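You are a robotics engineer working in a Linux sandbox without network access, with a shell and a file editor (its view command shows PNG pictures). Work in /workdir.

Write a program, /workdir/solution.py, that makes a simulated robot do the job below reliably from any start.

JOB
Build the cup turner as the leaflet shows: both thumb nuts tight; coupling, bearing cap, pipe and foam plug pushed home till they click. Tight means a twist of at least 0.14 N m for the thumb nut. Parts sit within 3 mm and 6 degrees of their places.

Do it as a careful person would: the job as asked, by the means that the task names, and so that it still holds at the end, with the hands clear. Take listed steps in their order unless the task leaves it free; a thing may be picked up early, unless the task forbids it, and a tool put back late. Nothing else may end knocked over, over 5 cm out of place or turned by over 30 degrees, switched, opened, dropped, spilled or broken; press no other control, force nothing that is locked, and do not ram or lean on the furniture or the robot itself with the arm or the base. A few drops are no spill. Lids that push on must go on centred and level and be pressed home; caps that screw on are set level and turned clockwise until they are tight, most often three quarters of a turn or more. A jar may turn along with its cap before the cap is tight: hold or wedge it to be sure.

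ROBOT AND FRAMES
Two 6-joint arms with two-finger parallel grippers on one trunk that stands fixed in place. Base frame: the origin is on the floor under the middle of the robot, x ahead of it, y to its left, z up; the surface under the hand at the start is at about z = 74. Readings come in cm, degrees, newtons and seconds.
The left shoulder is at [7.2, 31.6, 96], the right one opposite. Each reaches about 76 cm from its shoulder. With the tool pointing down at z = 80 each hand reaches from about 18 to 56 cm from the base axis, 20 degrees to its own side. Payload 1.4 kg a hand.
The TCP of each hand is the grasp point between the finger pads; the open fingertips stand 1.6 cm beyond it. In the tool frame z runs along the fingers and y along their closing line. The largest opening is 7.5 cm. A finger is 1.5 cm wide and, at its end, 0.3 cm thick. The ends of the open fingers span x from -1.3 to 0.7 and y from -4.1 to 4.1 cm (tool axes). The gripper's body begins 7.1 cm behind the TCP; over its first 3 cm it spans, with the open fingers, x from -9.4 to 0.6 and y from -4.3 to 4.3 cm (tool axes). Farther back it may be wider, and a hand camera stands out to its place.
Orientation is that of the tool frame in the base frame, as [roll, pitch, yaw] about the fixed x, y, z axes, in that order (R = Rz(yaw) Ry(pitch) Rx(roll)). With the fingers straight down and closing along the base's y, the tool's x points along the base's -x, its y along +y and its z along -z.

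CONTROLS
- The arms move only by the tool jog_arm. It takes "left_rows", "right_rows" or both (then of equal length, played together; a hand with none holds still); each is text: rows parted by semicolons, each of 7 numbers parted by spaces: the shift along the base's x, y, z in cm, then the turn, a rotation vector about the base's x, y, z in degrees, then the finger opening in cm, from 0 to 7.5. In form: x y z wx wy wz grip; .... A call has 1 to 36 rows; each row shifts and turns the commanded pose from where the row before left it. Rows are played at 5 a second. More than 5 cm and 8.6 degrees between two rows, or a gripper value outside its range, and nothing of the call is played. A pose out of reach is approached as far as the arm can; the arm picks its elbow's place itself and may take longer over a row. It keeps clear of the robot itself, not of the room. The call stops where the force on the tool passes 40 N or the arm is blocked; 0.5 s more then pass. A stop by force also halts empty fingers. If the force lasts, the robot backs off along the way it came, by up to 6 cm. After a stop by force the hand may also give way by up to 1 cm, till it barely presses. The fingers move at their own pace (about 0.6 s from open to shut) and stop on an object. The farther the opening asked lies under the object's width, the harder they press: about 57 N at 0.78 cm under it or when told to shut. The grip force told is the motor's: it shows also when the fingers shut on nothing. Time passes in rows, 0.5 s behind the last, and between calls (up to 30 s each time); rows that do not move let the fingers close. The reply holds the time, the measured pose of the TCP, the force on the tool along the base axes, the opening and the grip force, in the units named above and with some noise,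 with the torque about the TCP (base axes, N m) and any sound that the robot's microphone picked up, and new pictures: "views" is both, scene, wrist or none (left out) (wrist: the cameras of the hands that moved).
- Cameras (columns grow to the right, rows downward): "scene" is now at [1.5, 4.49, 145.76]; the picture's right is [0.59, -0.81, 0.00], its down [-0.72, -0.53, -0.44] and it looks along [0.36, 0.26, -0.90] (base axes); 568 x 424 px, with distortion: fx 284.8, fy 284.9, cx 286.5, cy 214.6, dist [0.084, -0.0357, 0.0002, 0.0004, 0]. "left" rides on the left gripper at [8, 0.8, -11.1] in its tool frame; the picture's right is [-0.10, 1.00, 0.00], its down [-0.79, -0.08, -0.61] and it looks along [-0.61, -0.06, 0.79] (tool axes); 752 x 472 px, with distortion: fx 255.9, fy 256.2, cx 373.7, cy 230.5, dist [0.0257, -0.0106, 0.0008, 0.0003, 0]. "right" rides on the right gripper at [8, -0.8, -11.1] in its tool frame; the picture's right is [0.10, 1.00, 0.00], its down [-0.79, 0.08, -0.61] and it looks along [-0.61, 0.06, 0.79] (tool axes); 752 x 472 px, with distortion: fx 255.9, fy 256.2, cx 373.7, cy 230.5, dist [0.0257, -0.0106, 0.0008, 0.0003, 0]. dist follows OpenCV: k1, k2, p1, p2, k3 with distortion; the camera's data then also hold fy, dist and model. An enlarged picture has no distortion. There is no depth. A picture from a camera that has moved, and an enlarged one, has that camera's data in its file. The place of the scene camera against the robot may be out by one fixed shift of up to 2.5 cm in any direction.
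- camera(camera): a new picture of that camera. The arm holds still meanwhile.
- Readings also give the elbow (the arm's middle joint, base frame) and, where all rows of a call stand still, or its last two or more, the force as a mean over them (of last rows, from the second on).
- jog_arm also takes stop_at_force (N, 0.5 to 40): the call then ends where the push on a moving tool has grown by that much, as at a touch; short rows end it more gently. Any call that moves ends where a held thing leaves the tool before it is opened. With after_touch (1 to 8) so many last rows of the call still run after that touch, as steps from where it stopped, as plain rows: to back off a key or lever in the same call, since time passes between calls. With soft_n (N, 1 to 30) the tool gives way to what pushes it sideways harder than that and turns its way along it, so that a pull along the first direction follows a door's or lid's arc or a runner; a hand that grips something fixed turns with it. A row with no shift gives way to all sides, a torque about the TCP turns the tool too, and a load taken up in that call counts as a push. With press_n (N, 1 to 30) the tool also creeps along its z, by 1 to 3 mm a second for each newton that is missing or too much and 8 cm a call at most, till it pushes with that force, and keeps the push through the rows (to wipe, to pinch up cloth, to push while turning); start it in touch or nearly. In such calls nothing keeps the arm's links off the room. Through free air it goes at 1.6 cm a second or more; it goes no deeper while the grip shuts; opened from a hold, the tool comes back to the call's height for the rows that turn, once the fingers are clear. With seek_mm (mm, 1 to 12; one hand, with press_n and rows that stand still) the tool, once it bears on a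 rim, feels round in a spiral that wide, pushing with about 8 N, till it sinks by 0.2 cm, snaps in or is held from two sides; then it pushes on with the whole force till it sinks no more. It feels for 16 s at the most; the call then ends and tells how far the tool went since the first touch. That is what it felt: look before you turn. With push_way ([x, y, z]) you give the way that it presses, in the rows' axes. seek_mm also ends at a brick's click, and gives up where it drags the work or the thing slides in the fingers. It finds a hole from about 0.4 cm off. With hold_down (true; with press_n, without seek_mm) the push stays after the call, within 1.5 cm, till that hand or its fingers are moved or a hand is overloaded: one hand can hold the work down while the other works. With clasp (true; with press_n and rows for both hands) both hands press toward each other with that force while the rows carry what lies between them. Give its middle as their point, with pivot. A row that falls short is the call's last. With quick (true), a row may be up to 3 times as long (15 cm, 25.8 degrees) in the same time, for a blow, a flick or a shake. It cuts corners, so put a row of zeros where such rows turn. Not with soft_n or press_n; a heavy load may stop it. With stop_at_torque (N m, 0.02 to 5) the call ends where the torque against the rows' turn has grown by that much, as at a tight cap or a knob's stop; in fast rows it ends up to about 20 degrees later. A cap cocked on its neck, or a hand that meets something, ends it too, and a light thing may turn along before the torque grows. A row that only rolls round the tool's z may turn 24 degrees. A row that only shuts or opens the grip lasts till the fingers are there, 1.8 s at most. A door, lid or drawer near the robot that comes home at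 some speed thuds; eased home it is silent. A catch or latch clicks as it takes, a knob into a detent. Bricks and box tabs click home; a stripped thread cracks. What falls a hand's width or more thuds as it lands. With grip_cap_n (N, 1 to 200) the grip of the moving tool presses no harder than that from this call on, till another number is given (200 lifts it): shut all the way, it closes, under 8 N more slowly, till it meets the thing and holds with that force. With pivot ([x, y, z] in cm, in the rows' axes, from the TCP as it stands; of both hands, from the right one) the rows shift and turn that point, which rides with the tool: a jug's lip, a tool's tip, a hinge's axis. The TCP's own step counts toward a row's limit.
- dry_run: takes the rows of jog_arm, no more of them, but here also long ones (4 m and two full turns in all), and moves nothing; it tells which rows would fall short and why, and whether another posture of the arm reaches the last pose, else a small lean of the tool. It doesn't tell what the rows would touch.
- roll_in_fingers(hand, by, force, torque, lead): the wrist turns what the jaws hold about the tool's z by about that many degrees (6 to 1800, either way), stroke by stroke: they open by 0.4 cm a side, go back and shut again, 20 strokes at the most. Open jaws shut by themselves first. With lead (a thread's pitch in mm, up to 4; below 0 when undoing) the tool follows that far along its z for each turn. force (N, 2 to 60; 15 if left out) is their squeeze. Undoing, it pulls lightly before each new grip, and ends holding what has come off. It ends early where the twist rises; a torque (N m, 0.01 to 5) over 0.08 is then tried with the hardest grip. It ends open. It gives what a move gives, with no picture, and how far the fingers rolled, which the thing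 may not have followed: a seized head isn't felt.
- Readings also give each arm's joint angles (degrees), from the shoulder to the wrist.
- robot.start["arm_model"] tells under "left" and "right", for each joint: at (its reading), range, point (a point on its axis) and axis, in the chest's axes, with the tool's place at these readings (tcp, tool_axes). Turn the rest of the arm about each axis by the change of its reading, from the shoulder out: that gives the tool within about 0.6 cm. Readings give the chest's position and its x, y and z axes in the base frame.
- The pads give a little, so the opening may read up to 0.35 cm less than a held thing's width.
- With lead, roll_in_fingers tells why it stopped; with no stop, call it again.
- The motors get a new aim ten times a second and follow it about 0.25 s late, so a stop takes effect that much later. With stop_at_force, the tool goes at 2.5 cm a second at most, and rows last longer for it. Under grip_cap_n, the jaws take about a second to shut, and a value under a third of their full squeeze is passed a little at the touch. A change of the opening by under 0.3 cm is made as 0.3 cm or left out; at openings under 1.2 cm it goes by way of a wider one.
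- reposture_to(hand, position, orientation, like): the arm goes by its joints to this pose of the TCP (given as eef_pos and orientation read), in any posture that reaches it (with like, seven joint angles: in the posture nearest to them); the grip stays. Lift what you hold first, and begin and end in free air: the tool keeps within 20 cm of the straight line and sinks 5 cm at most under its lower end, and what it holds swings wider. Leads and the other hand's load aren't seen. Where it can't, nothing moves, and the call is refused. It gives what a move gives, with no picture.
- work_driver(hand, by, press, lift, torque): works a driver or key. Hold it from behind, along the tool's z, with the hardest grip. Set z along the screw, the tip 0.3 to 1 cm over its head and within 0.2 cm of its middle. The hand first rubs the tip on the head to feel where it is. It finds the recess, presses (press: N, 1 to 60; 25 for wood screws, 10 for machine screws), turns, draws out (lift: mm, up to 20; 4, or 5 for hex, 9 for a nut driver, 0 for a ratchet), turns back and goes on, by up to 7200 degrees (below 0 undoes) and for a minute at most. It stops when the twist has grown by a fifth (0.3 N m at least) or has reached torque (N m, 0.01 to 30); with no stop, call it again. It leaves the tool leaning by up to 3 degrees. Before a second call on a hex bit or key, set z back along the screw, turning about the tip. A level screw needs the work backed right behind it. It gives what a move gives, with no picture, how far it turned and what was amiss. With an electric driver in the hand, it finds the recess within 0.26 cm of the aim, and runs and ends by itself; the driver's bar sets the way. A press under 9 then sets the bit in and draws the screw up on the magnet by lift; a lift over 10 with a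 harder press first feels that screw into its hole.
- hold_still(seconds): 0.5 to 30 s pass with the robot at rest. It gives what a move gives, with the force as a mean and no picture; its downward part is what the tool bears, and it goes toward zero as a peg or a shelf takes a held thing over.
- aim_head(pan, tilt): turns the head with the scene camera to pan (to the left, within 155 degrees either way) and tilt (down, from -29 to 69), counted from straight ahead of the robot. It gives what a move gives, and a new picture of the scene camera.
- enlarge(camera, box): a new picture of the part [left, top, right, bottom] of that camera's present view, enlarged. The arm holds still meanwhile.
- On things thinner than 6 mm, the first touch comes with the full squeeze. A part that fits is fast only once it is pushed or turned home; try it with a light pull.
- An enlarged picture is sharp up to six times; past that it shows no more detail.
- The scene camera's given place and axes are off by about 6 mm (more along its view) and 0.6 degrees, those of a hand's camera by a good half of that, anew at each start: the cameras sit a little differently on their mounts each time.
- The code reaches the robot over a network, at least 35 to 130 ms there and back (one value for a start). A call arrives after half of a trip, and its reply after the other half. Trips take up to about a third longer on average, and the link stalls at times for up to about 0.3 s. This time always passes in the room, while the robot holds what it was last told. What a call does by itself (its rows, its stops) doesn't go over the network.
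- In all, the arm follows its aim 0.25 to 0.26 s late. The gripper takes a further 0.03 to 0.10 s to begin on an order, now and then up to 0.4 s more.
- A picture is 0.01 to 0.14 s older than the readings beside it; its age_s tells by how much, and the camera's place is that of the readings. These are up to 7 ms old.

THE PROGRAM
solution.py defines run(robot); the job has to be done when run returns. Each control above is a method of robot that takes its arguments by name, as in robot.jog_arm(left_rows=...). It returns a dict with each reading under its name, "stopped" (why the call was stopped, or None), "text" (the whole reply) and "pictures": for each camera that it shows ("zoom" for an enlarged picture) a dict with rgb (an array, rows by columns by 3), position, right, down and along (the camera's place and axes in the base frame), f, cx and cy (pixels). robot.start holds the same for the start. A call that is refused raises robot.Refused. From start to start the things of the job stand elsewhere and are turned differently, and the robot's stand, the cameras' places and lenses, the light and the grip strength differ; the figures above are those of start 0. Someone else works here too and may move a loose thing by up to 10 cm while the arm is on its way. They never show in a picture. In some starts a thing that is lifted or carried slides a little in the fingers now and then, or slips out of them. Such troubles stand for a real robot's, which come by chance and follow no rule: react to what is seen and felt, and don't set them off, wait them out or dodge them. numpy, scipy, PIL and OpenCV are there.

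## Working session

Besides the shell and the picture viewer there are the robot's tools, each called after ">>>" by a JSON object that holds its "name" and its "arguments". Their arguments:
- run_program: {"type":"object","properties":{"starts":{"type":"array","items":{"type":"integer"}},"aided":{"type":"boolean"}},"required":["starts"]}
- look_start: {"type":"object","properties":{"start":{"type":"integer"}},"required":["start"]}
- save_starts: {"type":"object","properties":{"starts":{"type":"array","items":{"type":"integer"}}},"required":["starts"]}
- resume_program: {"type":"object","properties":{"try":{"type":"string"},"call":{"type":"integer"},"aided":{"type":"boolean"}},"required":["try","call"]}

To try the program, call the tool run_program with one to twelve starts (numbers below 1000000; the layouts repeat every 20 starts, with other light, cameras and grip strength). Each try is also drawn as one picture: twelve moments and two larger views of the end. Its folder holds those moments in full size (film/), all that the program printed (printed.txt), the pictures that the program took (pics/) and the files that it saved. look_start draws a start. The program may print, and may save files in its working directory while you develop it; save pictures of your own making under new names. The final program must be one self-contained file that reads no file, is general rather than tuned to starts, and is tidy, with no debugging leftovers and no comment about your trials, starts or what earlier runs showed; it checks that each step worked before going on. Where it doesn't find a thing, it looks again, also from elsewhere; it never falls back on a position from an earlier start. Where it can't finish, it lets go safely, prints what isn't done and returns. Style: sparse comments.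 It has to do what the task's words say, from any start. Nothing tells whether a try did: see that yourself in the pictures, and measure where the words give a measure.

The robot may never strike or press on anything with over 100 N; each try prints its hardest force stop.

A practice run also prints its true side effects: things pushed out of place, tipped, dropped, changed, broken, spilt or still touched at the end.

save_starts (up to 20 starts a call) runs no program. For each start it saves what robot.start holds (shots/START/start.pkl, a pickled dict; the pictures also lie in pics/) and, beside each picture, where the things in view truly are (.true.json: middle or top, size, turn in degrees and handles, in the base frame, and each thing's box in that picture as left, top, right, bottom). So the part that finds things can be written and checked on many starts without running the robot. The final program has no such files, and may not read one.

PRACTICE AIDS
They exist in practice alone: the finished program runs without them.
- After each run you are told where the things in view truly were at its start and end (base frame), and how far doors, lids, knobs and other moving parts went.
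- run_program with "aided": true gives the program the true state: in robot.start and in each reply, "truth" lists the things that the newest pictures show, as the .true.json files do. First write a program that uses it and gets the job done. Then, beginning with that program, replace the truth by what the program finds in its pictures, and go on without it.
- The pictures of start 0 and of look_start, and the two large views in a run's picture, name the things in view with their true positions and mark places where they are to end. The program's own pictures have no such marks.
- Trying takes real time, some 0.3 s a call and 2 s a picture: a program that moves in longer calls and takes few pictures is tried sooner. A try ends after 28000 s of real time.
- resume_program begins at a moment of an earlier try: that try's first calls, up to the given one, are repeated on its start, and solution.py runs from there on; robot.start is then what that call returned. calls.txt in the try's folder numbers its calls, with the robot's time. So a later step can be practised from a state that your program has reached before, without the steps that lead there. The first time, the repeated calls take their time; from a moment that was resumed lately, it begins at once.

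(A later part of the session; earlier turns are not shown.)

```bash
cd /workdir; cat src/a_geom.py src/b_mesh.py src/c_parts.py
```

```text
"""Builds the cup turner.

Models of the parts are fitted to the pictures. One Kalman filter holds the poses of all things together with the
errors of the arms and cameras, so a held part can be brought onto its place by sight.
Lengths are in cm, angles in degrees, and poses are 4x4 matrices.
"""
import itertools
from collections import namedtuple

import cv2
import numpy as np
from scipy.ndimage import gaussian_filter1d
from scipy.spatial.transform import Rotation

X, Y, Z = np.eye(3)
SAME = np.eye(4)
RAD = np.pi / 180
norm = np.linalg.norm
inv = np.linalg.inv


class Trouble(Exception):
    """A step did not work out."""


# ---------------------------------------------------------------- geometry

def unit(v):
    return np.asarray(v, float) / (norm(v, axis=-1, keepdims=True) + 1e-12)


def rot(vector):
    return cv2.Rodrigues(np.asarray(vector, float) * RAD)[0]


def pose(p=(0, 0, 0), R=np.eye(3)):
    T = np.eye(4)
    T[:3, 3], T[:3, :3] = p, R
    return T


def turn(vector):
    return pose(R=rot(vector))


def about(axis, degrees):
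    """Turns about a coordinate axis, one for each angle."""
    a = np.asarray(degrees) * RAD
    T = np.tile(SAME, a.shape + (1, 1))
    i, j = (axis + 1) % 3, (axis + 2) % 3
    T[..., i, i] = T[..., j, j] = np.cos(a)
    T[..., j, i], T[..., i, j] = np.sin(a), -np.sin(a)
    return T


def apply(T, points):
    return np.asarray(points, float) @ T[:3, :3].T + T[:3, 3]


def gap(A, B):
    """Shift and turn that lead from pose A to pose B, in their common axes."""
    return np.r_[B[:3, 3] - A[:3, 3], Rotation.from_matrix(B[:3, :3] @ A[:3, :3].T).as_rotvec(degrees=True)]


def nudged(T, step):
    return pose(T[:3, 3] + step[:3], rot(step[3:]) @ T[:3, :3])


def shifted(T, shift):
    T = T.copy()
    T[..., :3, 3] += shift
    return T


def angle(a, b):
    return np.arccos(np.clip((unit(a) * unit(b)).sum(-1), -1, 1)) / RAD


def between(a, b):
    """The smallest rotation that takes direction a to direction b."""
    axis = np.cross(a, b)
    if norm(axis) < 1e-9:
        axis = np.cross(a, np.eye(3)[np.argmin(np.abs(a))])
    return rot(unit(axis) * angle(a, b))


def heading(v):
    return np.arctan2(v[1], v[0]) / RAD


def wrap(a, period=360):
    return (a + period / 2) % period - period / 2


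def skew(v):
    return np.array([[0, -v[2], v[1]], [v[2], 0, -v[0]], [-v[1], v[0], 0]])


def spread(shift, turns):
    return np.r_[np.broadcast_to(shift, 3), np.broadcast_to(turns, 3)]


# ---------------------------------------------------------------- meshes

def triangles(face):
    """Ear clipping of a flat polygon."""
    normal = np.cross(face, np.roll(face, -1, 0)).sum(0)
    left, out = list(range(len(face))), []
    while len(left) > 3:
        for k in range(len(left)):
            ear = face[[left[k - 2], left[k - 1], left[k]]]
            sides = np.roll(ear, -1, 0) - ear
            others = face[[i for i in left if i not in (left[k - 2], left[k - 1], left[k])]]
            inside = (np.cross(sides, others[:, None] - ear) @ normal > -1e-9).all(1)
            if np.cross(sides[0], sides[1]) @ normal > -1e-9 and not inside.any():
                break
        out.append(ear)
        left.pop(k - 1)
    return out + [face[left]]


def prism(outline, z0, z1, T=SAME):
    """Faces of a counter-clockwise outline drawn out along z."""
    low, high = (apply(T, [(*p, z) for p in outline]) for z in (z0, z1))
    walls = [np.array([low[i - 1], low[i], high[i], high[i - 1]]) for i in range(len(low))]
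    return [low[::-1], high] + walls


def box(xs, ys, zs):
    return prism([(xs[0], ys[0]), (xs[1], ys[0]), (xs[1], ys[1]), (xs[0], ys[1])], *zs)


def lathe(profile, T=SAME, n=40):
    """Faces of a profile of (radius, z), listed with the solid on its left, turned about z."""
    a = (np.arange(n) + 0.5) * 2 * np.pi / n
    rings = [apply(T, np.c_[r * np.cos(a), r * np.sin(a), np.full(n, z)]) for r, z in profile]
    faces = []
    for (r0, _), (r1, _), p, q in zip(profile, profile[1:], rings, rings[1:]):
        for i in range(n):
            corners = [p[i - 1], p[i], q[i], q[i - 1]]
            faces.append(np.array(corners[1:] if r0 == 0 else corners[:3] if r1 == 0 else corners))
    return faces


def pocket(xs, ys, top, depth):
    """Walls and floor of a rectangular hollow."""
    faces = box(xs, ys, (top - depth, top))
    return [f[::-1] for f in faces[:1] + faces[2:]]


def plate(xs, ys, zs, hollows):
    """Faces of a box with hollows (xs, ys, depth) in its top."""
    faces = box(xs, ys, zs)
    del faces[1]
    gx = sorted({*xs, *(v for h in hollows for v in h[0])})
    gy = sorted({*ys, *(v for h in hollows for v in h[1])})
    for cx, cy in itertools.product(zip(gx, gx[1:]), zip(gy, gy[1:])):
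        if not any(h[0][0] < np.mean(cx) < h[0][1] and h[1][0] < np.mean(cy) < h[1][1] for h in hollows):
            faces.append(box(cx, cy, zs)[1])
    for hx, hy, depth in hollows:
        faces += pocket(hx, hy, zs[1], depth)
    return faces


class Mesh:
    """Triangles that hide things, and the edges that a camera may see."""

    def __init__(self, *solids, rings=()):
        tris, edges = [], []
        for faces in solids:
            sides = {}
            for face in faces:
                normal = unit(np.cross(face, np.roll(face, -1, 0)).sum(0))
                tris += triangles(face)
                for p, q in zip(face, np.roll(face, -1, 0)):
                    key = frozenset((tuple(p.round(6)), tuple(q.round(6))))
                    sides.setdefault(key, [p, q]).append(normal)
            for side in sides.values():
                if len(side) == 3:
                    side += self.neighbours(faces, *side)
                if len(side) > 3 and side[2] @ side[3] < 0.998:
                    edges.append(side[:4])
        for centre, axis, radius in rings:
            a = np.arange(21) * np.pi / 10
            points = centre + radius * np.c_[np.cos(a), np.sin(a), 0 * a] @ between(Z, axis).T
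            edges += [[p, q, axis, 0 * axis] for p, q in zip(points, points[1:])]
        self.tris = np.array(tris)
        self.p, self.q, self.n1, self.n2 = np.array(edges).transpose(1, 0, 2)
        self.crease = (self.n1 * self.n2).sum(1) < 0.87
        self.corners = np.unique(self.tris.reshape(-1, 3).round(4), axis=0)
        self.middle = (self.corners.min(0) + self.corners.max(0)) / 2
        self.radius = norm(self.corners - self.middle, axis=1).max()

    @staticmethod
    def neighbours(faces, p, q, own):
        """Normal of the face that meets the edge p-q along a shorter stretch of it."""
        for face in faces:
            t = (face - p) @ unit(q - p)
            on = (norm(face - p - np.outer(t, unit(q - p)), axis=1) < 1e-6) & (t > -1e-6) & (t < norm(q - p) + 1e-6)
            normal = unit(np.cross(face, np.roll(face, -1, 0)).sum(0))
            if on.sum() > 1 and abs(normal @ own) < 0.99:
                return [normal]
        return []

    def surface(self, spacing):
        """Points spread over the faces, and more densely along the edges."""
        a, b, c = self.tris.transpose(1, 0, 2)
        area = norm(np.cross(b - a, c - a), axis=1) / 2
        rng = np.random.default_rng(0)
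        k = rng.choice(len(area), int(area.sum() / spacing ** 2) + 1, p=area / area.sum())
        faces = np.einsum('ij,ijk->ik', rng.dirichlet([1, 1, 1], len(k)), self.tris[k])
        edges = [np.linspace(p, q, int(2 * norm(q - p) / spacing) + 2)
                 for p, q in zip(self.p[self.crease], self.q[self.crease])]
        points = np.concatenate([self.corners] + edges + [faces])
        return points[np.unique(np.floor(points * 3 / spacing), axis=0, return_index=True)[1]]


Block = namedtuple('Block', 'T half round')


def block(xs, ys, zs):
    bounds = np.array([xs, ys, zs], float)
    return Block(pose(bounds.mean(1)), np.ptp(bounds, axis=1) / 2, False)


def rod(radius, z0, z1, T=SAME):
    return Block(T @ pose((0, 0, (z0 + z1) / 2)), np.array([radius, radius, (z1 - z0) / 2]), True)


def carried(blocks, T):
    return [Block(T @ b.T, b.half, b.round) for b in blocks]


class Solids:
    """Boxes and cylinders to keep clear of."""

    def __init__(self, blocks):
        self.back = inv(np.array([b.T for b in blocks]))
        self.half = np.array([b.half for b in blocks])
        self.round = np.array([b.round for b in blocks])

    def distances(self, points, which=slice(None)):
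        back, half = self.back[which], self.half[which][:, None]
        local = np.abs(points @ back[:, :3, :3].transpose(0, 2, 1) + back[:, None, :3, 3])
        rods = self.round[which]
        local[rods, :, 0] = np.hypot(local[rods, :, 0], local[rods, :, 1])
        local[rods, :, 1] = 0
        out = local - half
        return norm(np.maximum(out, 0), axis=2) + np.minimum(out.max(2), 0)

    def clearance(self, balls, enough=3.0):
        """Least distance to the balls, given as rows of centre and radius."""
        centres, radii = balls[:, :3], balls[:, 3]
        middle = centres.mean(0)
        near = self.distances(middle[None])[:, 0] < (norm(centres - middle, axis=1) + radii).max() + enough
        return min(enough, (self.distances(centres, near) - radii).min()) if near.any() else enough


def balls(points, radius):
    return np.c_[points, np.full(len(points), radius)]


def moved(T, rows):
    return np.c_[apply(T, rows[:, :3]), rows[:, 3]]


# ---------------------------------------------------------------- the parts, each with x along the pipe and z up

LEVEL = pose(R=[[0, 0, 1], [1, 0, 0], [0, 1, 0]])
HALF_TURN = about(2, [0, 180])
ANY_ROLL = about(0, np.arange(0, 360, 15))
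Grip = namedtuple('Grip', 'T width cost')


def grips(point, closing, width, depths=(0.5,), cost=0.0):
    """Tool poses all round a closing line; depths tell how far beyond the TCP that line lies."""
    start = pose(point, between(Y, closing))
    return [Grip(start @ T @ flip @ pose((0, 0, -depth)), width, cost + 0.6 * k)
            for T in about(1, np.arange(0, 360, 15)) for flip in HALF_TURN for k, depth in enumerate(depths)]


def rest(up, height):
    return pose((0, 0, height), between(up, Z))


class Shape:
    """twins: turns that change nothing. rests: the ways it can lie on a flat top."""

    def __init__(self, mesh, blocks, rests, holds=(), twins=(SAME,), colour=None):
        self.mesh, self.blocks, self.rests, self.colour = mesh, blocks, rests, colour
        self.grips, self.twins = list(holds), np.array(twins)
        self.balls = balls(mesh.surface(max(1.0, mesh.radius / 4)), 0.0)


def upright(thickness, top, radius, mouth, stud, stud_top):
    half = [(2.3, -1.5), (2.5, -1.3), (2.5, 0), (5, 0), (5, top - 0.4), (4.6, top), (radius + mouth, top),
            (radius, top - mouth)]
    arc = [(radius * np.cos(a), 7.5 - radius * np.sin(a)) for a in np.linspace(0, np.pi, 13)]
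    xs, pin = (-thickness / 2, thickness / 2), [(0, top - 0.3), (0.3, top - 0.3), (0.3, stud_top - 0.08),
                                                (0.22, stud_top), (0, stud_top)]
    mesh = Mesh(prism(half + arc + [(-y, z) for y, z in half[::-1]], *xs, LEVEL),
                *[lathe(pin, pose((0, y, 0)), 16) for y in (-stud, stud)])
    blocks = [block(xs, (-2.5, 2.5), (-1.5, 0)), block(xs, (-5, 5), (0, 7.5 - radius))]
    for s in (-1, 1):
        blocks += [block(xs, (s * radius, s * 5), (0, top)), rod(0.3, top, stud_top, pose((0, s * stud, 0)))]
    prong = (radius + 5) / 2
    holds = grips((0, prong - 0.3, 6.5), X, thickness) + grips((0, prong, 7.5), X, thickness, cost=0.5)
    holds += grips((0, 0, 4.6), X, thickness, cost=-0.5) + grips((0, prong, 8.2), Y, 5 - radius, (0.7,), 3)
    return Shape(mesh, blocks, [rest(X, thickness / 2), rest(Y, 5)], holds, HALF_TURN, 'wood')


def beam(width, length, height, holes, top_radius, low_radius, colour):
    size = [(-v / 2, v / 2) for v in (width, length, height)]
    rings = [(np.array([0, y, s * height / 2]), s * Z, r)
             for y in (-holes, holes) for s, r in ((1, top_radius), (-1, low_radius))]
    holds = grips((0, 0, 0), X, width, (1.1, 1.4)) + grips((0, 0, 0), Z, height, (1.1, 1.4), 1)
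    for axis, size_across in ((X, width), (Z, height)):
        holds += grips((0, 0.27 * length, 0), axis, size_across, (1.1, 1.4), 2.5)
    return Shape(Mesh(box(*size), rings=rings), [block(*size)],
                 [rest(Z, height / 2), rest(X, width / 2), rest(-Z, height / 2)], holds, HALF_TURN, colour)


def make_base():
    hollows = [((-12.45, -10.55), (-2.55, 2.55), 1.7), ((-1.15, 0.15), (-2.55, 2.55), 1.7),
               ((2.89, 14.09), (-2.92, 2.92), 0.4)]
    blocks = [block((-15, 15), (s * 2.9, s * 6), (0, 2.1)) for s in (-1, 1)]
    for x0, x1, top in ((-15, -12.45, 2.1), (-12.45, -10.55, 0.4), (-10.55, 2.89, 2.1), (2.89, 15, 1.7)):
        blocks.append(block((x0, x1), (-3, 3), (0, top)))
    return Shape(Mesh(plate((-15, 15), (-6, 6), (0.3, 2.1), hollows)), blocks, [SAME], colour='wood')


def make_motor():
    body = [(0, -1.2), (2.7, -1.2), (2.7, -1.03), (2.46, -1.03), (2.46, 1.16), (0, 1.16)]
    shaft = [(0, 1), (0.35, 1), (0.35, 2.7), (0.25, 2.8), (0, 2.8)]
    ears = [((0.99, 1.16), ys, (-0.58, 0.58)) for ys in ((2.42, 3.3), (-3.3, -2.42))]
    mesh = Mesh(lathe(body, LEVEL), lathe(shaft, LEVEL, 20), *[box(*ear) for ear in ears])
    blocks = [rod(2.46, -1.2, 1.16, LEVEL), rod(2.7, -1.2, -1.03, LEVEL), rod(0.35, 1, 2.8, LEVEL)]
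    holds = grips((-0.02, 0, 1.5), X, 2.36, (0.6, 0.9)) + grips((-0.2, 0, 0), Z, 5.4, (0.8,), 3)
    rests = [pose((0, 0, 2.55), rot(6 * Y) @ rot(roll * X)) for roll in (0, -45, 45)] + [rest(X, 1.2)]
    return Shape(mesh, blocks + [block(*ear) for ear in ears], rests, holds, about(0, [0, 180]))


def make_nut():
    profile = [(0, -0.65), (0.68, -0.65), (0.68, -0.2), (0.97, -0.2), (1.05, -0.12), (1.05, 0.57), (0.97, 0.65),
               (0, 0.65)]
    mesh = Mesh(lathe(profile), rings=[(0.65 * Z, Z, 0.32), (-0.65 * Z, -Z, 0.38)])
    return Shape(mesh, [rod(1.05, -0.2, 0.65), rod(0.68, -0.65, 0)], [rest(Z, 0.65), rest(-Z, 0.65), rest(X, 1.05)],
                 grips((0, 0, 0.22), Y, 2.1, (0.85, 1.15)), about(2, np.arange(0, 360, 15)), 'gold')


def make_coupling():
    profile = [(0, -0.6), (0.37, -0.6), (0.37, -1.65), (0.52, -1.8), (1.25, -1.8), (1.35, -1.7), (1.35, 1.8),
               (1.25, 1.8), (1.1, 1.65), (1.1, 0), (0, 0)]
    return Shape(Mesh(lathe(profile, LEVEL)), [rod(1.35, -1.8, 1.8, LEVEL)],
                 [rest(Z, 1.35), rest(X, 1.8), rest(-X, 1.8)], grips((0.3, 0, 0), Y, 2.7, (0.6, 0.9)), ANY_ROLL)


def make_bush():
    half = [(1.14, -0.76), (1.29, -0.91), (1.8, -0.91), (1.8, -0.66), (1.45, -0.66)]
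    profile = half + [(r, -z) for r, z in half[::-1]] + half[:1]
    holds = grips((0, 0, 0.9), X, 1.82) + grips((0, 0, 0), Y, 3.6, (0.9,), 3)
    return Shape(Mesh(lathe(profile, LEVEL)), [rod(1.8, -0.91, 0.91, LEVEL)], [rest(Z, 1.8), rest(X, 0.91)], holds,
                 [a @ b for a in ANY_ROLL for b in HALF_TURN], 'black')


def make_pipe():
    profile = [(0.8, -10), (0.97, -10), (1.07, -9.9), (1.07, 9.9), (0.97, 10), (0.8, 10), (0.8, -10)]
    band = [(1.02, 3.65), (1.075, 3.65), (1.075, 5.65), (1.02, 5.65)]
    holds = grips((1, 0, 0), Y, 2.14, (0.7, 1.0)) + grips((4, 0, 0), Y, 2.14, (0.7, 1.0), 1.5)
    return Shape(Mesh(lathe(profile, LEVEL, 28), lathe(band, LEVEL, 28)), [rod(1.07, -10, 10, LEVEL)],
                 [rest(Z, 1.07)], holds, ANY_ROLL, 'blue')


def make_foam():
    profile = [(0, 1), (1.09, 1), (1.09, -2.6), (1.29, -2.8), (2.7, -2.8), (2.9, -2.6), (2.9, 1.6), (2.4, 2.8),
               (0, 2.8)]
    return Shape(Mesh(lathe(profile, LEVEL)), [rod(2.9, -2.8, 2.8, LEVEL)], [rest(Z, 2.9), rest(X, 2.8), rest(-X, 2.8)],
                 grips((0, 0, 0), Y, 5.8, (0.3,)), ANY_ROLL, 'green')


def make_tray():
    size = (-5.5, 5.5), (-2.8, 2.8), (-0.9, 0.9)
    holds = grips((0, 0, 0.2), Y, 5.6, (0.9, 1.2)) + grips((3, 0, 0.2), Y, 5.6, (0.9, 1.2), 1.5)
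    holds += grips((0, 1.8, 0), Z, 1.8, cost=4) + grips((5.35, 0, 0.45), X, 0.3, (0.95,), 4)
    holds += grips((0, 2.65, 0.45), Y, 0.3, (0.95,), 2.5) + grips((2.5, 2.65, 0.45), Y, 0.3, (0.95,), 3.5)
    holds += grips((-2.5, 2.65, 0.45), Y, 0.3, (0.95,), 3.5)
    blocks = [block(*size[:2], (-0.9, -0.55))]
    for s in (-1, 1):
        blocks += [block((s * 5.2, s * 5.5), *size[1:]), block(size[0], (s * 2.5, s * 2.8), size[2])]
    return Shape(Mesh(plate(*size, [((-5.2, 5.2), (-2.5, 2.5), 1.45)])), blocks,
                 [rest(Z, 0.9), rest(-Z, 0.9), rest(Y, 2.8)], holds, HALF_TURN, 'pink')


def make_slab(xs, ys, zs, T=SAME):
    return Shape(Mesh([apply(T, face) for face in box(xs, ys, zs)]), carried([block(xs, ys, zs)], T), [SAME])


def make_shapes():
    board, nut = make_slab((-12, 12), (-14, 14), (0, 1.8)), make_nut()
    return {
        'base': make_base(), 'motor board': board, 'pipe board': board,
        'leaflet': make_slab((-24, 24), (0, 0.1), (0, 30.5), turn(-29 * X)),
        'motor upright': upright(1.8, 9.85, 2.53, 0.2, 3.7, 12.05),
        'pipe upright': upright(1.2, 9.0, 1.5, 0.1, 3.0, 10.0),
        'drip tray': make_tray(), 'motor': make_motor(), 'clamp bar': beam(1.8, 10, 1.2, 3.7, 0.36, 0.36, 'brown'),
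        'first nut': nut, 'second nut': nut, 'coupling': make_coupling(), 'bush': make_bush(),
        'bearing cap': beam(1.2, 8, 1.4, 3.0, 0.31, 0.41, 'red'), 'pipe': make_pipe(), 'foam plug': make_foam(),
    }
```

```bash
cd /workdir; cat src/d_vision.py src/e_arm.py
```

```text
# ---------------------------------------------------------------- pictures

class Node:
    """A pose, relative to a parent, that pictures may correct."""

    def __init__(self, parent=None, local=SAME):
        self.parent, self.local, self.slot = parent, local, None

    @property
    def T(self):
        return self.local if self.parent is None else self.parent.T @ self.local

    def estimate(self):
        return self.local

    def correct(self, estimate, step):
        self.local = nudged(estimate, step)

    def twists(self):
        """The shift at the origin and the turn that each of the node's unknowns causes."""
        R = np.eye(3) if self.parent is None else self.parent.T[:3, :3]
        return np.block([[R, skew(self.T[:3, 3]) @ R * RAD], [np.zeros((3, 3)), R]])


Item = namedtuple('Item', 'mesh node offset', defaults=[SAME])


def camera_pose(data):
    return pose(data['position'], Rotation.from_matrix(np.c_[data['right'], data['down'], data['along']]).as_matrix())


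class Picture:
    def __init__(self, data, node):
        self.node, self.rgb = node, np.ascontiguousarray(data['rgb'])
        self.size = np.array(self.rgb.shape[1::-1])
        self.f = np.array([data['f'], data.get('fy', data['f'])])
        self.centre = np.array([data['cx'], data['cy']]) - 0.5
        self.dist = np.asarray(data.get('dist', np.zeros(5)))
        self.tone = cv2.GaussianBlur(np.sqrt(self.rgb.astype(np.float32) + 12) * 20, (0, 0), 0.7)
        rough = cv2.Laplacian(self.tone, cv2.CV_32F)
        self.grain = max(0.35, 0.69 * float(np.median(norm(rough[::3, ::3], axis=2))))

    def pixels(self, local):
        """Pixels of points given in the camera's frame."""
        u = local[..., :2] / np.maximum(local[..., 2:], 0.1)
        if self.dist.any():
            k1, k2, p1, p2 = self.dist[:4]
            x, y = u[..., :1], u[..., 1:]
            r2 = np.minimum(x * x + y * y, 3)
            u = u * (1 + k1 * r2 + k2 * r2 * r2) + np.concatenate(
                [2 * p1 * x * y + p2 * (r2 + 2 * x * x), p1 * (r2 + 2 * y * y) + 2 * p2 * x * y], -1)
        return u * self.f + self.centre

    def project(self, points):
        return self.pixels(apply(inv(self.node.T), points))

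    def on_level(self, pixel, z):
        u = (np.asarray(pixel) - self.centre) / self.f
        for _ in range(4):
            u = u + (pixel - self.pixels(np.r_[u, 1])) / self.f
        ray, eye = self.node.T[:3, :3] @ np.r_[u, 1], self.node.T[:3, 3]
        return eye + ray * (z - eye[2]) / ray[2]

    def inside(self, pixels, border=0):
        return ((pixels >= border) & (pixels <= self.size - 1 - border)).all(-1)

    def edge_maps(self, shrink):
        """The picture's edges, sorted into eight directions and a little widened."""
        tone = cv2.resize(self.tone, None, fx=1 / shrink, fy=1 / shrink, interpolation=cv2.INTER_AREA)
        gx, gy = (cv2.Sobel(tone, cv2.CV_32F, *d) / 8 for d in ((1, 0), (0, 1)))
        xx, xy, yy = (gx * gx).sum(2), (gx * gy).sum(2), (gy * gy).sum(2)
        size, way = np.sqrt(xx + yy), 0.5 * np.arctan2(2 * xy, xx - yy)
        trust = edge_trust(np.maximum(size - cv2.GaussianBlur(size, (0, 0), 1.6), 0) / self.grain)
        maps = []
        for k in range(8):
            m = cv2.dilate((trust * np.cos(way - k * np.pi / 8) ** 12).astype(np.float32), np.ones((3, 3), np.uint8))
            m = cv2.GaussianBlur(m, (0, 0), 0.9)
            maps.append(m - 0.7 * cv2.blur(m, (21, 21)))
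        return maps


def edge_trust(strength):
    return strength ** 2 / (strength ** 2 + 1) * (0.6 + 0.4 * strength / (strength + 6))


def shift_scores(maps, pixels, layers, reach):
    """Mean value of the maps under the pixels, for every shift of up to reach."""
    h, w = maps[0].shape
    total = np.zeros((2 * reach + 1,) * 2, np.float32)
    for (x, y), k in zip(np.round(pixels).astype(int).tolist(), layers):
        x0, x1, y0, y1 = max(x - reach, 0), min(x + reach + 1, w), max(y - reach, 0), min(y + reach + 1, h)
        if x0 < x1 and y0 < y1:
            total[y0 - y + reach:y1 - y + reach, x0 - x + reach:x1 - x + reach] += maps[k][y0:y1, x0:x1]
    return total / max(len(pixels), 1)


def peak(scores):
    row, column = np.unravel_index(scores.argmax(), scores.shape)
    return scores[row, column], np.array([column, row]) - len(scores) // 2


def hidden(eye, items, points):
    """Which points, given in the frame of the camera at eye, lie behind the items."""
    rays, back, behind = unit(points).astype(np.float32), inv(eye), np.zeros(len(points), bool)
    for item in items:
        T = back @ item.node.T @ item.offset
        near = np.flatnonzero(~behind & (norm(np.cross(rays, apply(T, item.mesh.middle)), axis=1) < item.mesh.radius))
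        if not len(near):
            continue
        a, b, c = apply(T, item.mesh.tris).transpose(1, 0, 2)
        normal = np.cross(b - a, c - a)
        height = (normal * a).sum(1)
        a, b, c, normal, height = (v[height < 0] for v in (a, b, c, normal, height))
        hit = True
        for side in (np.cross(a, b), np.cross(b, c), np.cross(c, a)):
            hit = hit & (rays[near] @ unit(side).T.astype(np.float32) < -2e-6)
        i, j = np.nonzero(hit)
        reach = height[j] / np.minimum((rays[near[i]] * normal[j]).sum(1), -1e-12)
        behind[near[i[reach < norm(points[near[i]], axis=1) - 0.08]]] = True
    return behind


class Track:
    """The points on one item's visible edges in one picture, and the picture's edges near them."""

    def __init__(self, pic, item, others, spacing=6.0):
        self.pic, self.item, self.spacing = pic, item, spacing
        mesh, T = item.mesh, inv(pic.node.T) @ item.node.T @ item.offset
        view = unit(inv(T)[:3, 3] - (mesh.p + mesh.q) / 2)
        f1, f2 = (mesh.n1 * view).sum(1), (mesh.n2 * view).sum(1)
        p, q = apply(T, mesh.p), apply(T, mesh.q)
        shown = np.flatnonzero(((f1 * f2 < 0) | mesh.crease & (np.maximum(f1, f2) > 0.02))
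                               & (np.maximum(p, q)[:, 2] > 2))
        length = np.minimum(norm(pic.pixels(q[shown]) - pic.pixels(p[shown]), axis=1), 2000)
        ends = np.cumsum(length)
        at = np.arange(spacing / 2, ends[-1] if len(ends) else 0, spacing)
        k = np.searchsorted(ends, at)
        way = (mesh.q - mesh.p)[shown[k]]
        local = mesh.q[shown[k]] - ((ends[k] - at) / length[k])[:, None] * way
        points = apply(T, local)
        keep = pic.inside(pic.pixels(points), 4) & (norm(points[:, :2], axis=1) < 1.7 * points[:, 2] - 1)
        keep[keep] = ~hidden(pic.node.T, [item] + [o for o in others if o is not item], points[keep])
        self.local, self.way, self.count = local[keep], unit(way[keep]), int(keep.sum())
        self.locate()

    def locate(self):
        T = self.item.node.T @ self.item.offset
        self.points = apply(T, self.local)
        self.pixels = self.pic.project(self.points)
        along = unit(self.pic.project(self.points + 0.02 * self.way @ T[:3, :3].T) - self.pixels)
        self.normal = along[:, ::-1] * (1, -1)
        self.scale = self.pic.f[0] / apply(inv(self.pic.node.T), self.points)[:, 2]

    def layers(self):
        return (np.round(np.arctan2(self.normal[:, 1], self.normal[:, 0]) * 8 / np.pi).astype(int) % 8).tolist()

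    def scan(self, reach):
        """Finds the strongest few picture edges along each point's normal."""
        self.origin, self.across = self.pixels, self.normal
        steps = np.arange(-int(reach) - 3, int(reach) + 3.1, 0.5)
        along = self.normal[:, ::-1] * (-1, 1)
        profile = 0
        for t in (-3, -1.5, 0, 1.5, 3):
            grid = ((self.pixels + t * along)[:, None] + steps[:, None] * self.normal[:, None]).astype(np.float32)
            profile += cv2.remap(self.pic.tone, grid, None, cv2.INTER_LINEAR, borderMode=cv2.BORDER_REPLICATE) / 5
        slope = norm(gaussian_filter1d(profile, 1.3, axis=1, order=1, mode='nearest'), axis=2) * 2
        ridge = slope - gaussian_filter1d(slope, 6, axis=1, mode='nearest')
        a, b, c = slope[:, :-2], slope[:, 1:-1], slope[:, 2:]
        strength = np.where((b > a) & (b >= c), np.maximum(ridge[:, 1:-1], 0), 0)
        place = steps[1:-1] + 0.25 * (a - c) / np.minimum(a - 2 * b + c, -1e-6)
        best = np.argsort(-strength, axis=1)[:, :5]
        self.offsets = np.take_along_axis(place, best, 1)
        self.trust = edge_trust(np.take_along_axis(strength, best, 1) / self.pic.grain)

    def match(self, width):
        """Distance to the matching picture edge, and a weight for it."""
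        miss = self.offsets - ((self.pixels - self.origin) * self.across).sum(1)[:, None]
        odds = self.trust * np.exp(-0.5 * (miss / np.maximum(width, 0.022 * self.scale)[:, None]) ** 2)
        return (odds ** 2 * miss).sum(1) / ((odds ** 2).sum(1) + 1e-12), odds.max(1)

    def slopes(self):
        """How the pixels move as the item shifts and turns about the middle of the points."""
        ahead = self.pic.project(self.points[:, None] + 0.001 * np.eye(3))
        shift = (ahead - self.pixels[:, None]).transpose(0, 2, 1) / 0.001
        return np.concatenate([shift, np.cross((self.points - self.points.mean(0))[:, None], shift) * RAD], 2)

    def evidence(self, width):
        """Normal equations of that shift and turn; one picture is trusted only so far."""
        miss, weight = self.match(width)
        w = np.sqrt(weight) / (2 * np.hypot(0.3 + 0.25 * width, 0.008 * self.scale))
        J = np.einsum('ijk,ij->ik', self.slopes(), self.across) * w[:, None]
        sight = self.points.mean(0) - self.pic.node.T[:3, 3]
        floor = np.diag(spread(0.012, 0.1) ** 2)
        floor[:3, :3] += np.outer(sight, sight) * 0.002 ** 2
        soften = inv(np.eye(6) + J.T @ J @ floor)
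        return soften @ J.T @ J, soften @ J.T @ (miss * w)


def agreement(tracks, node=None):
    """How well the points found picture edges, from 0 to about 0.9, and how many points there are."""
    odds = np.concatenate([np.zeros(0)] + [t.match(1.1)[1] for t in tracks if node in (None, t.item.node)])
    return (float(odds.mean()) if len(odds) else 0.0), len(odds)


# ---------------------------------------------------------------- what is known

class Belief:
    """The joint covariance of all nodes, and its update by pictures."""

    def __init__(self):
        self.nodes, self.P = [], np.zeros((0, 0))
        self.random = np.random.default_rng(1)

    def reset(self, node, sigma):
        if node.slot is None:
            node.slot = np.arange(len(sigma)) + len(self.P)
            self.nodes.append(node)
            self.P = np.pad(self.P, (0, len(sigma)))
        self.P[node.slot], self.P[:, node.slot] = 0, 0
        self.loosen(node, sigma)

    def loosen(self, node, sigma):
        self.P[node.slot, node.slot] += np.square(sigma)

    def fade(self, slots, keep, sigma):
        self.P[slots] *= keep
        self.P[:, slots] *= keep
        self.P[slots, slots] += (1 - keep ** 2) * np.square(sigma)

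    def recast(self, node, J):
        """Makes the node's unknowns these sums of the former unknowns."""
        self.P[node.slot] = J @ self.P
        self.P[:, node.slot] = self.P @ J.T

    def measure(self, J, miss, sigma):
        before = self.state()
        gain = self.P @ J.T @ inv(J @ self.P @ J.T + np.diag(np.square(sigma)))
        self.restore(before, gain @ miss)
        self.P -= gain @ J @ self.P
        self.P = (self.P + self.P.T) / 2

    def state(self):
        return [n.estimate() for n in self.nodes], self.P.copy()

    def restore(self, state, step=None):
        step = np.zeros(len(self.P)) if step is None else step
        for node, estimate in zip(self.nodes, state[0]):
            node.correct(estimate, step[node.slot])
        self.P = state[1].copy()

    def slopes(self, node, other, point):
        """How the unknowns shift a point of node, and turn node, against the other node."""
        J = np.zeros((6, len(self.P)))
        for link, sign in ((node, 1), (other, -1)):
            while link is not None:
                if link.slot is not None:
                    J[:, link.slot] += sign * link.twists()
                link = link.parent
        J[:3] -= skew(point) @ J[3:] * RAD
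        return J

    def track_slopes(self, track):
        return self.slopes(track.item.node, track.pic.node, track.points.mean(0))

    def blur(self, track):
        """How far off the track may be, in pixels."""
        J, S = self.track_slopes(track), track.slopes()
        return float(np.sqrt(((S @ (J @ self.P @ J.T)) * S).sum((1, 2)).mean()))

    def fit(self, pic, items, others, reach, step=None):
        """Draws the items' edges onto those of the picture; returns the tracks."""
        before, size, caps = self.state(), len(self.P), {}
        step = np.zeros(size) if step is None else step
        self.restore(before, step)
        while True:
            tracks = [t for t in (Track(pic, item, others) for item in items) if t.count > 2]
            for t in tracks:
                t.cap = caps.setdefault(id(t.item), 1 + 1.5 * self.blur(t))
                t.scan(1.3 * min(reach, 2 * t.cap))
            for share in (0.6, 0.48, 0.38, 0.3):
                H, g = np.zeros((size, size)), np.zeros(size)
                for t in tracks:
                    J, (h, pull) = self.track_slopes(t), t.evidence(min(max(reach * share, 0.9), t.cap))
                    H += J.T @ h @ J
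                    g += J.T @ pull
                narrowed = np.linalg.solve(np.eye(size) + before[1] @ H, before[1])
                step = narrowed @ (g + H @ step)
                self.restore(before, step)
                for t in tracks:
                    t.locate()
            if reach <= 3:
                self.P = (narrowed + narrowed.T) / 2
                return tracks
            reach = max(3, reach * 0.42)

    def leads(self, pic, tracks, tries):
        """Starting points for a fit, from a coarse search over what the covariance allows."""
        J = np.concatenate([t.slopes() @ self.track_slopes(t) for t in tracks])
        pixels, layers = np.concatenate([t.pixels for t in tracks]), sum((t.layers() for t in tracks), [])
        values, vectors = np.linalg.eigh(self.P)
        root = vectors * np.sqrt(np.maximum(values, 0))
        moves = J @ root
        reach = min(2.6 * norm(moves.mean(0), axis=1).max(), 170)
        shrink = int(np.clip(reach / 22, 1, 4))
        maps, found = pic.edge_maps(shrink), []
        for k in range(tries):
            bend = moves @ self.random.normal(size=len(root)) * (k > 0)
            bend -= bend.mean(0)
            score, shift = peak(shift_scores(maps, (pixels + bend + 0.5) / shrink - 0.5, layers, int(reach / shrink) + 2))
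            found.append((score, bend + shift * shrink))
        kept = []
        for _, move in sorted(found, key=lambda f: -f[0]):
            if len(kept) < 3 and all(norm(move - other, axis=1).mean() > 4 * shrink for other in kept):
                kept.append(move)
        A = moves.reshape(-1, len(root)) / shrink / 3
        return [root @ np.linalg.solve(A.T @ A + np.eye(len(root)), A.T @ move.ravel() / shrink / 3) for move in kept]


# ---------------------------------------------------------------- the arms

LOW, HIGH = np.array([-148, -88, 2, -88, 2, -118]), np.array([173, 118, 165, 88, 178, 118])
TOOL, BACK_OFF = pose((4.4, 0, 16.64)), pose((0, 0, -4.5))
STIFFNESS = np.array([1.4, 1.4, 1.4, 0.18, 0.18, 0.18])  # N m for each degree that a joint is short of its aim
FRICTION = np.array([0.25, 0.8, 0.4, 0.55, 0.45, 0.35])
SLACK = np.array([0.05, 0.07, 0.09, 0.12, 0.14, 0.2])
WIDEST, TIP = 7.5, 1.52
TRUNK = Solids([block((-20, 16.8), (-43.7, 43.7), (78.4, 86.6)), rod(7, 60, 150)]
               + [rod(6.6, 80, 107, pose((6, y, 0))) for y in (-30, 30)])
# Cross-sections of a finger: z, x of the back edge, and y of the inner and outer face
FINGER = [(1.28, -0.45, -0.03, 0.24), (0.98, -0.75, -0.02, 0.37), (0.08, -1.77, 0.03, 0.53), (-1.12, -2.81, 0.1, 0.72),
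          (-2.32, -3.86, 0.16, 1.19), (-3.92, -5.5, 0.24, 1.85), (-5, -9.2, 0.3, 2.28), (-5.52, -9.2, 0.33, 2.49),
          (-6.3, -9.2, 0.37, 2.47)]


def finger(sign):
    rings = []
    for z, back, inner, outer in FINGER[::-1]:
        front = 0.52 if z > 1 else 0.63 - 0.01 * z
        rings.append(np.array([(back, inner, z), (front, inner, z), (front, outer, z), (back, outer, z)]))
    faces = [rings[0][::-1], rings[-1]]
    faces += [np.array([p[i - 1], p[i], q[i], q[i - 1]]) for p, q in zip(rings, rings[1:]) for i in range(4)]
    return Mesh([(face * (1, sign, 1))[::sign] for face in faces])


class Arm(Node):
    """The true pose of a TCP. Its unknowns are the joints' offsets, their sag, and their slack of the moment."""

    def __init__(self, robot, side, belief):
        super().__init__()
        self.robot, self.side, self.belief = robot, side, belief
        self.sign = s = -1 if side == 'left' else 1
        self.shoulder = np.array([6, -30 * s, 96])
        self.joints = [(self.shoulder, 2, s, 0), ((2, 0, 0), 1, 1, 0), ((0, 0, 26.4), 1, 1, 0),
                       ((-6, 0, 24.5), 1, 1, 0), ((0, 0, 7.4), 0, s, 90), ((0, 0, 0), 2, s, 0)]
        self.errors = np.r_[np.zeros(6), 0.5, 0.5, 0.3, np.zeros(6)]
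        self.q, self.held, self.order = None, None, WIDEST
        belief.reset(self, np.r_[1.6, 1.6, 1.6, 2.5, 2.5, 3.2, 0.6, 0.6, 0.6, SLACK])
        self.read(robot.start)
        self.aim = self.q
        mount = camera_pose({'position': (8, -0.8 * s, -11.1), 'right': (0.098 * s, 0.995, 0),
                             'down': (-0.786, 0.0775 * s, -0.613), 'along': (-0.61, 0.06 * s, 0.79)})
        self.camera = Node(self, mount)
        belief.reset(self.camera, spread(0.32, 0.3))
        self.fingers = {k: finger(k) for k in (1, -1)}
        self.finger_balls = {k: balls(mesh.surface(1.3), 0.0) for k, mesh in self.fingers.items()}
        for rows in self.finger_balls.values():
            rows[:, 3] = np.clip(-0.06 * rows[:, 2], 0, None)
            rows[rows[:, 2] > 1.2, 2] = TIP
        self.body_blocks = [block((-9.5, 0.9), (-4.7, 4.7), (-9.3, -6.3)), rod(3.2, -21, -9, pose((-4.4, 0, 0))),
                            block((-2, 8), (-1.2, 1.2), (-15.5, -11.5))]
        self.body_blocks += carried([block((-1.6, 1.6), (-1.6, 1.6), (-3, 0))], mount)
        self.body = Mesh(box((-9.5, 0.9), (-4.9, 4.9), (-9.3, -6.35)), box((-7.4, -1.4), (-3, 3), (-21, -9)))
        self.body_balls = np.concatenate([
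            balls(Mesh(box((-9.2, 0.6), (-4.4, 4.4), (-9, -6.6))).surface(2.6), 0.8),
            balls([(-4.4, 0, z) for z in (-11, -14, -17)], 4.2), balls(apply(mount, [(0, 0, -1.3)]), 2.9),
            balls([(x, 0, -13.5) for x in (1, 3.5, 6)], 1.8)])
        # Links as (joint, from, to, radius)
        self.links = [(1, (0, 0, 8), (0, 0, 26.4), 5.5), (2, (-4, 0, 0), (-6, 0, 24.5), 4.8),
                      (3, (0, 0, 0), (0, 0, 7.4), 4.5), (3, (0, 0, 7.4), (-6.5, 0, 7.4), 4.2)]

    def frames(self, q):
        T, out = SAME, []
        for k, (offset, axis, sign, zero) in enumerate(self.joints):
            T = T @ shifted(about(axis, sign * (q[..., k] - zero)), offset)
            out.append(T)
        return out

    def forward(self, q):
        return self.frames(q)[-1] @ TOOL

    def inverse(self, T):
        """Joint angles for tool poses; not a number where the pose is too far."""
        wrist = T @ inv(TOOL)
        x, y, z = np.moveaxis(wrist[..., :3, 3] - self.shoulder, -1, 0)
        swing = np.arctan2(y, x) / RAD
        M = about(2, -swing) @ wrist
        pitch = np.arctan2(M[..., 0, 2], M[..., 2, 2]) % (2 * np.pi)
        u, v, forearm = np.hypot(x, y) - 2 - 7.4 * np.sin(pitch), z - 7.4 * np.cos(pitch), np.hypot(6, 24.5)
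        cosine = (u * u + v * v - 26.4 ** 2 - forearm ** 2) / (2 * 26.4 * forearm)
        bend = np.arccos(np.where(np.abs(cosine) < 1, cosine, np.nan))
        upper = (np.arctan2(u, v) - np.arctan2(forearm * np.sin(bend), 26.4 + forearm * np.cos(bend))) / RAD
        elbow = (bend + np.arctan2(6, 24.5)) / RAD
        return np.stack([self.sign * swing, upper, elbow, pitch / RAD - upper - elbow,
                         90 - self.sign * np.arcsin(np.clip(M[..., 1, 2], -1, 1)) / RAD,
                         self.sign * np.arctan2(M[..., 1, 0], M[..., 1, 1]) / RAD], -1)

    def error_slopes(self, q):
        """How the unknowns add to the joint readings; sag goes with each joint's lever."""
        levers = np.sin(np.cumsum(q[..., 1:4], -1) * RAD) * (1.0, 0.9, 0.7)
        S = np.tile(np.c_[np.eye(6), np.zeros((6, 3)), np.eye(6)], q.shape[:-1] + (1, 1))
        S[..., [1, 2, 3], [6, 7, 8]] = np.cumsum(levers[..., ::-1], -1)[..., ::-1] - (1.5, 0.9, 0.1)
        return S

    def true(self, q):
        return q + self.error_slopes(q) @ self.errors

    def readings_for(self, T):
        true = self.inverse(T)
        return true - self.error_slopes(true - self.errors[:6]) @ self.errors

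    def ease(self, T):
        """How far the joints stay from their limits, and the elbow from being straight."""
        q = self.readings_for(T)
        return np.nan_to_num(np.minimum(np.minimum(q - LOW, HIGH - q).min(-1), q[..., 2] - 26), nan=-99)

    def play(self):
        return np.r_[np.zeros(9), 2 * SLACK]

    def estimate(self):
        return self.errors

    def correct(self, estimate, step):
        self.errors = estimate + step
        self.local = self.forward(self.true(self.q))

    def twists(self):
        columns = []
        for T, (_, axis, sign, _) in zip(self.frames(self.true(self.q)), self.joints):
            columns.append(np.r_[np.cross(T[:3, 3], T[:3, axis]) * RAD, T[:3, axis]] * sign)
        return np.array(columns).T @ self.error_slopes(self.q)

    def read(self, reply):
        R = Rotation.from_euler('xyz', reply[self.side + '_orientation'], degrees=True).as_matrix()
        q = self.inverse(pose(reply[self.side + '_eef_pos'], R))
        if np.isnan(q).any():
            q = np.delete(reply[self.side + '_joint angles'], 2)
        keep = 1 if self.q is None else np.exp(-norm(q - self.q) / 25)
        self.belief.fade(self.slot[9:], keep, SLACK)
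        self.q, self.opening = q, reply[self.side + '_gripper_width']
        self.force, self.moment = np.array(reply[self.side + '_ft_force']), np.array(reply[self.side + '_moment'])
        self.correct(self.errors * np.r_[np.ones(9), np.full(6, keep)], 0)

    def finger_items(self):
        return [Item(mesh, self, pose((0, k * self.opening / 2, 0))) for k, mesh in self.fingers.items()]

    def hand_balls(self, opening):
        fingers = [rows + (0, k * opening / 2, 0, 0) for k, rows in self.finger_balls.items()]
        return np.concatenate(fingers + [self.body_balls])

    def link_balls(self, q):
        frames = self.frames(q)
        return np.concatenate([balls(apply(frames[k], np.linspace(a, b, int(norm(np.subtract(a, b)) / 5) + 2)), r)
                               for k, a, b, r in self.links])

    def blocks(self, q=None, opening=None):
        frames = self.frames(self.true(self.q if q is None else q))
        half, hand = (self.opening if opening is None else opening) / 2, list(self.body_blocks)
        for k in (1, -1):
            for upper, lower in zip(FINGER[:1] + FINGER[2:6], FINGER[2:6] + FINGER[-1:]):
                hand.append(block((lower[1], 0.7), (k * half, k * (half + lower[3])), (lower[0], upper[0])))
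        out = carried(hand, frames[-1] @ TOOL)
        for k, a, b, r in self.links:
            way = np.subtract(b, a)
            out.append(rod(r - 0.7, -3, norm(way) + 3, frames[k] @ pose(a, between(Z, way))))
        return out

    def line(self, T, pace=1.0, start=None):
        """Joint readings along a straight move to the pose T, in steps of about pace."""
        start = self.T if start is None else start
        step = gap(start, T)
        n = int(max(norm(step[:3]), norm(step[3:]) / 2.5) / pace) + 1
        return self.readings_for(np.array([nudged(start, step * (k + 1) / n) for k in range(n)]))

    def aims(self, path):
        """Commands for a path of joint readings, each joint led by its friction."""
        last, way, out = self.q, np.zeros(6), []
        for q in path:
            moves = np.abs(q - last) > 0.15
            way = np.where(moves, np.sign(q - last), way)
            last = np.where(moves, q, last)
            out.append(q + way * FRICTION)
        return out

    def give(self, q, point, force):
        """How far the aims have to lie beyond the joints for a push with that force at that point."""
        torques = [sign * (T[..., :3, axis] * np.cross(point - T[..., :3, 3], force)).sum(-1) / 100
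                   for T, (_, axis, sign, _) in zip(self.frames(q), self.joints)]
        return np.stack(torques, -1) / STIFFNESS

    def strides(self, start, aim, length):
        step = gap(self.forward(start), self.forward(aim)) / length
        return int(max(norm(step[:3]) / 4.6, norm(step[3:]) / 8)) + 1

    def rows(self, start, aim, count):
        poses = self.forward(np.linspace(start, aim, count + 1))
        return [' '.join(f'{v:.4f}' for v in (*gap(a, b), min(self.order, WIDEST))) for a, b in zip(poses, poses[1:])]
```

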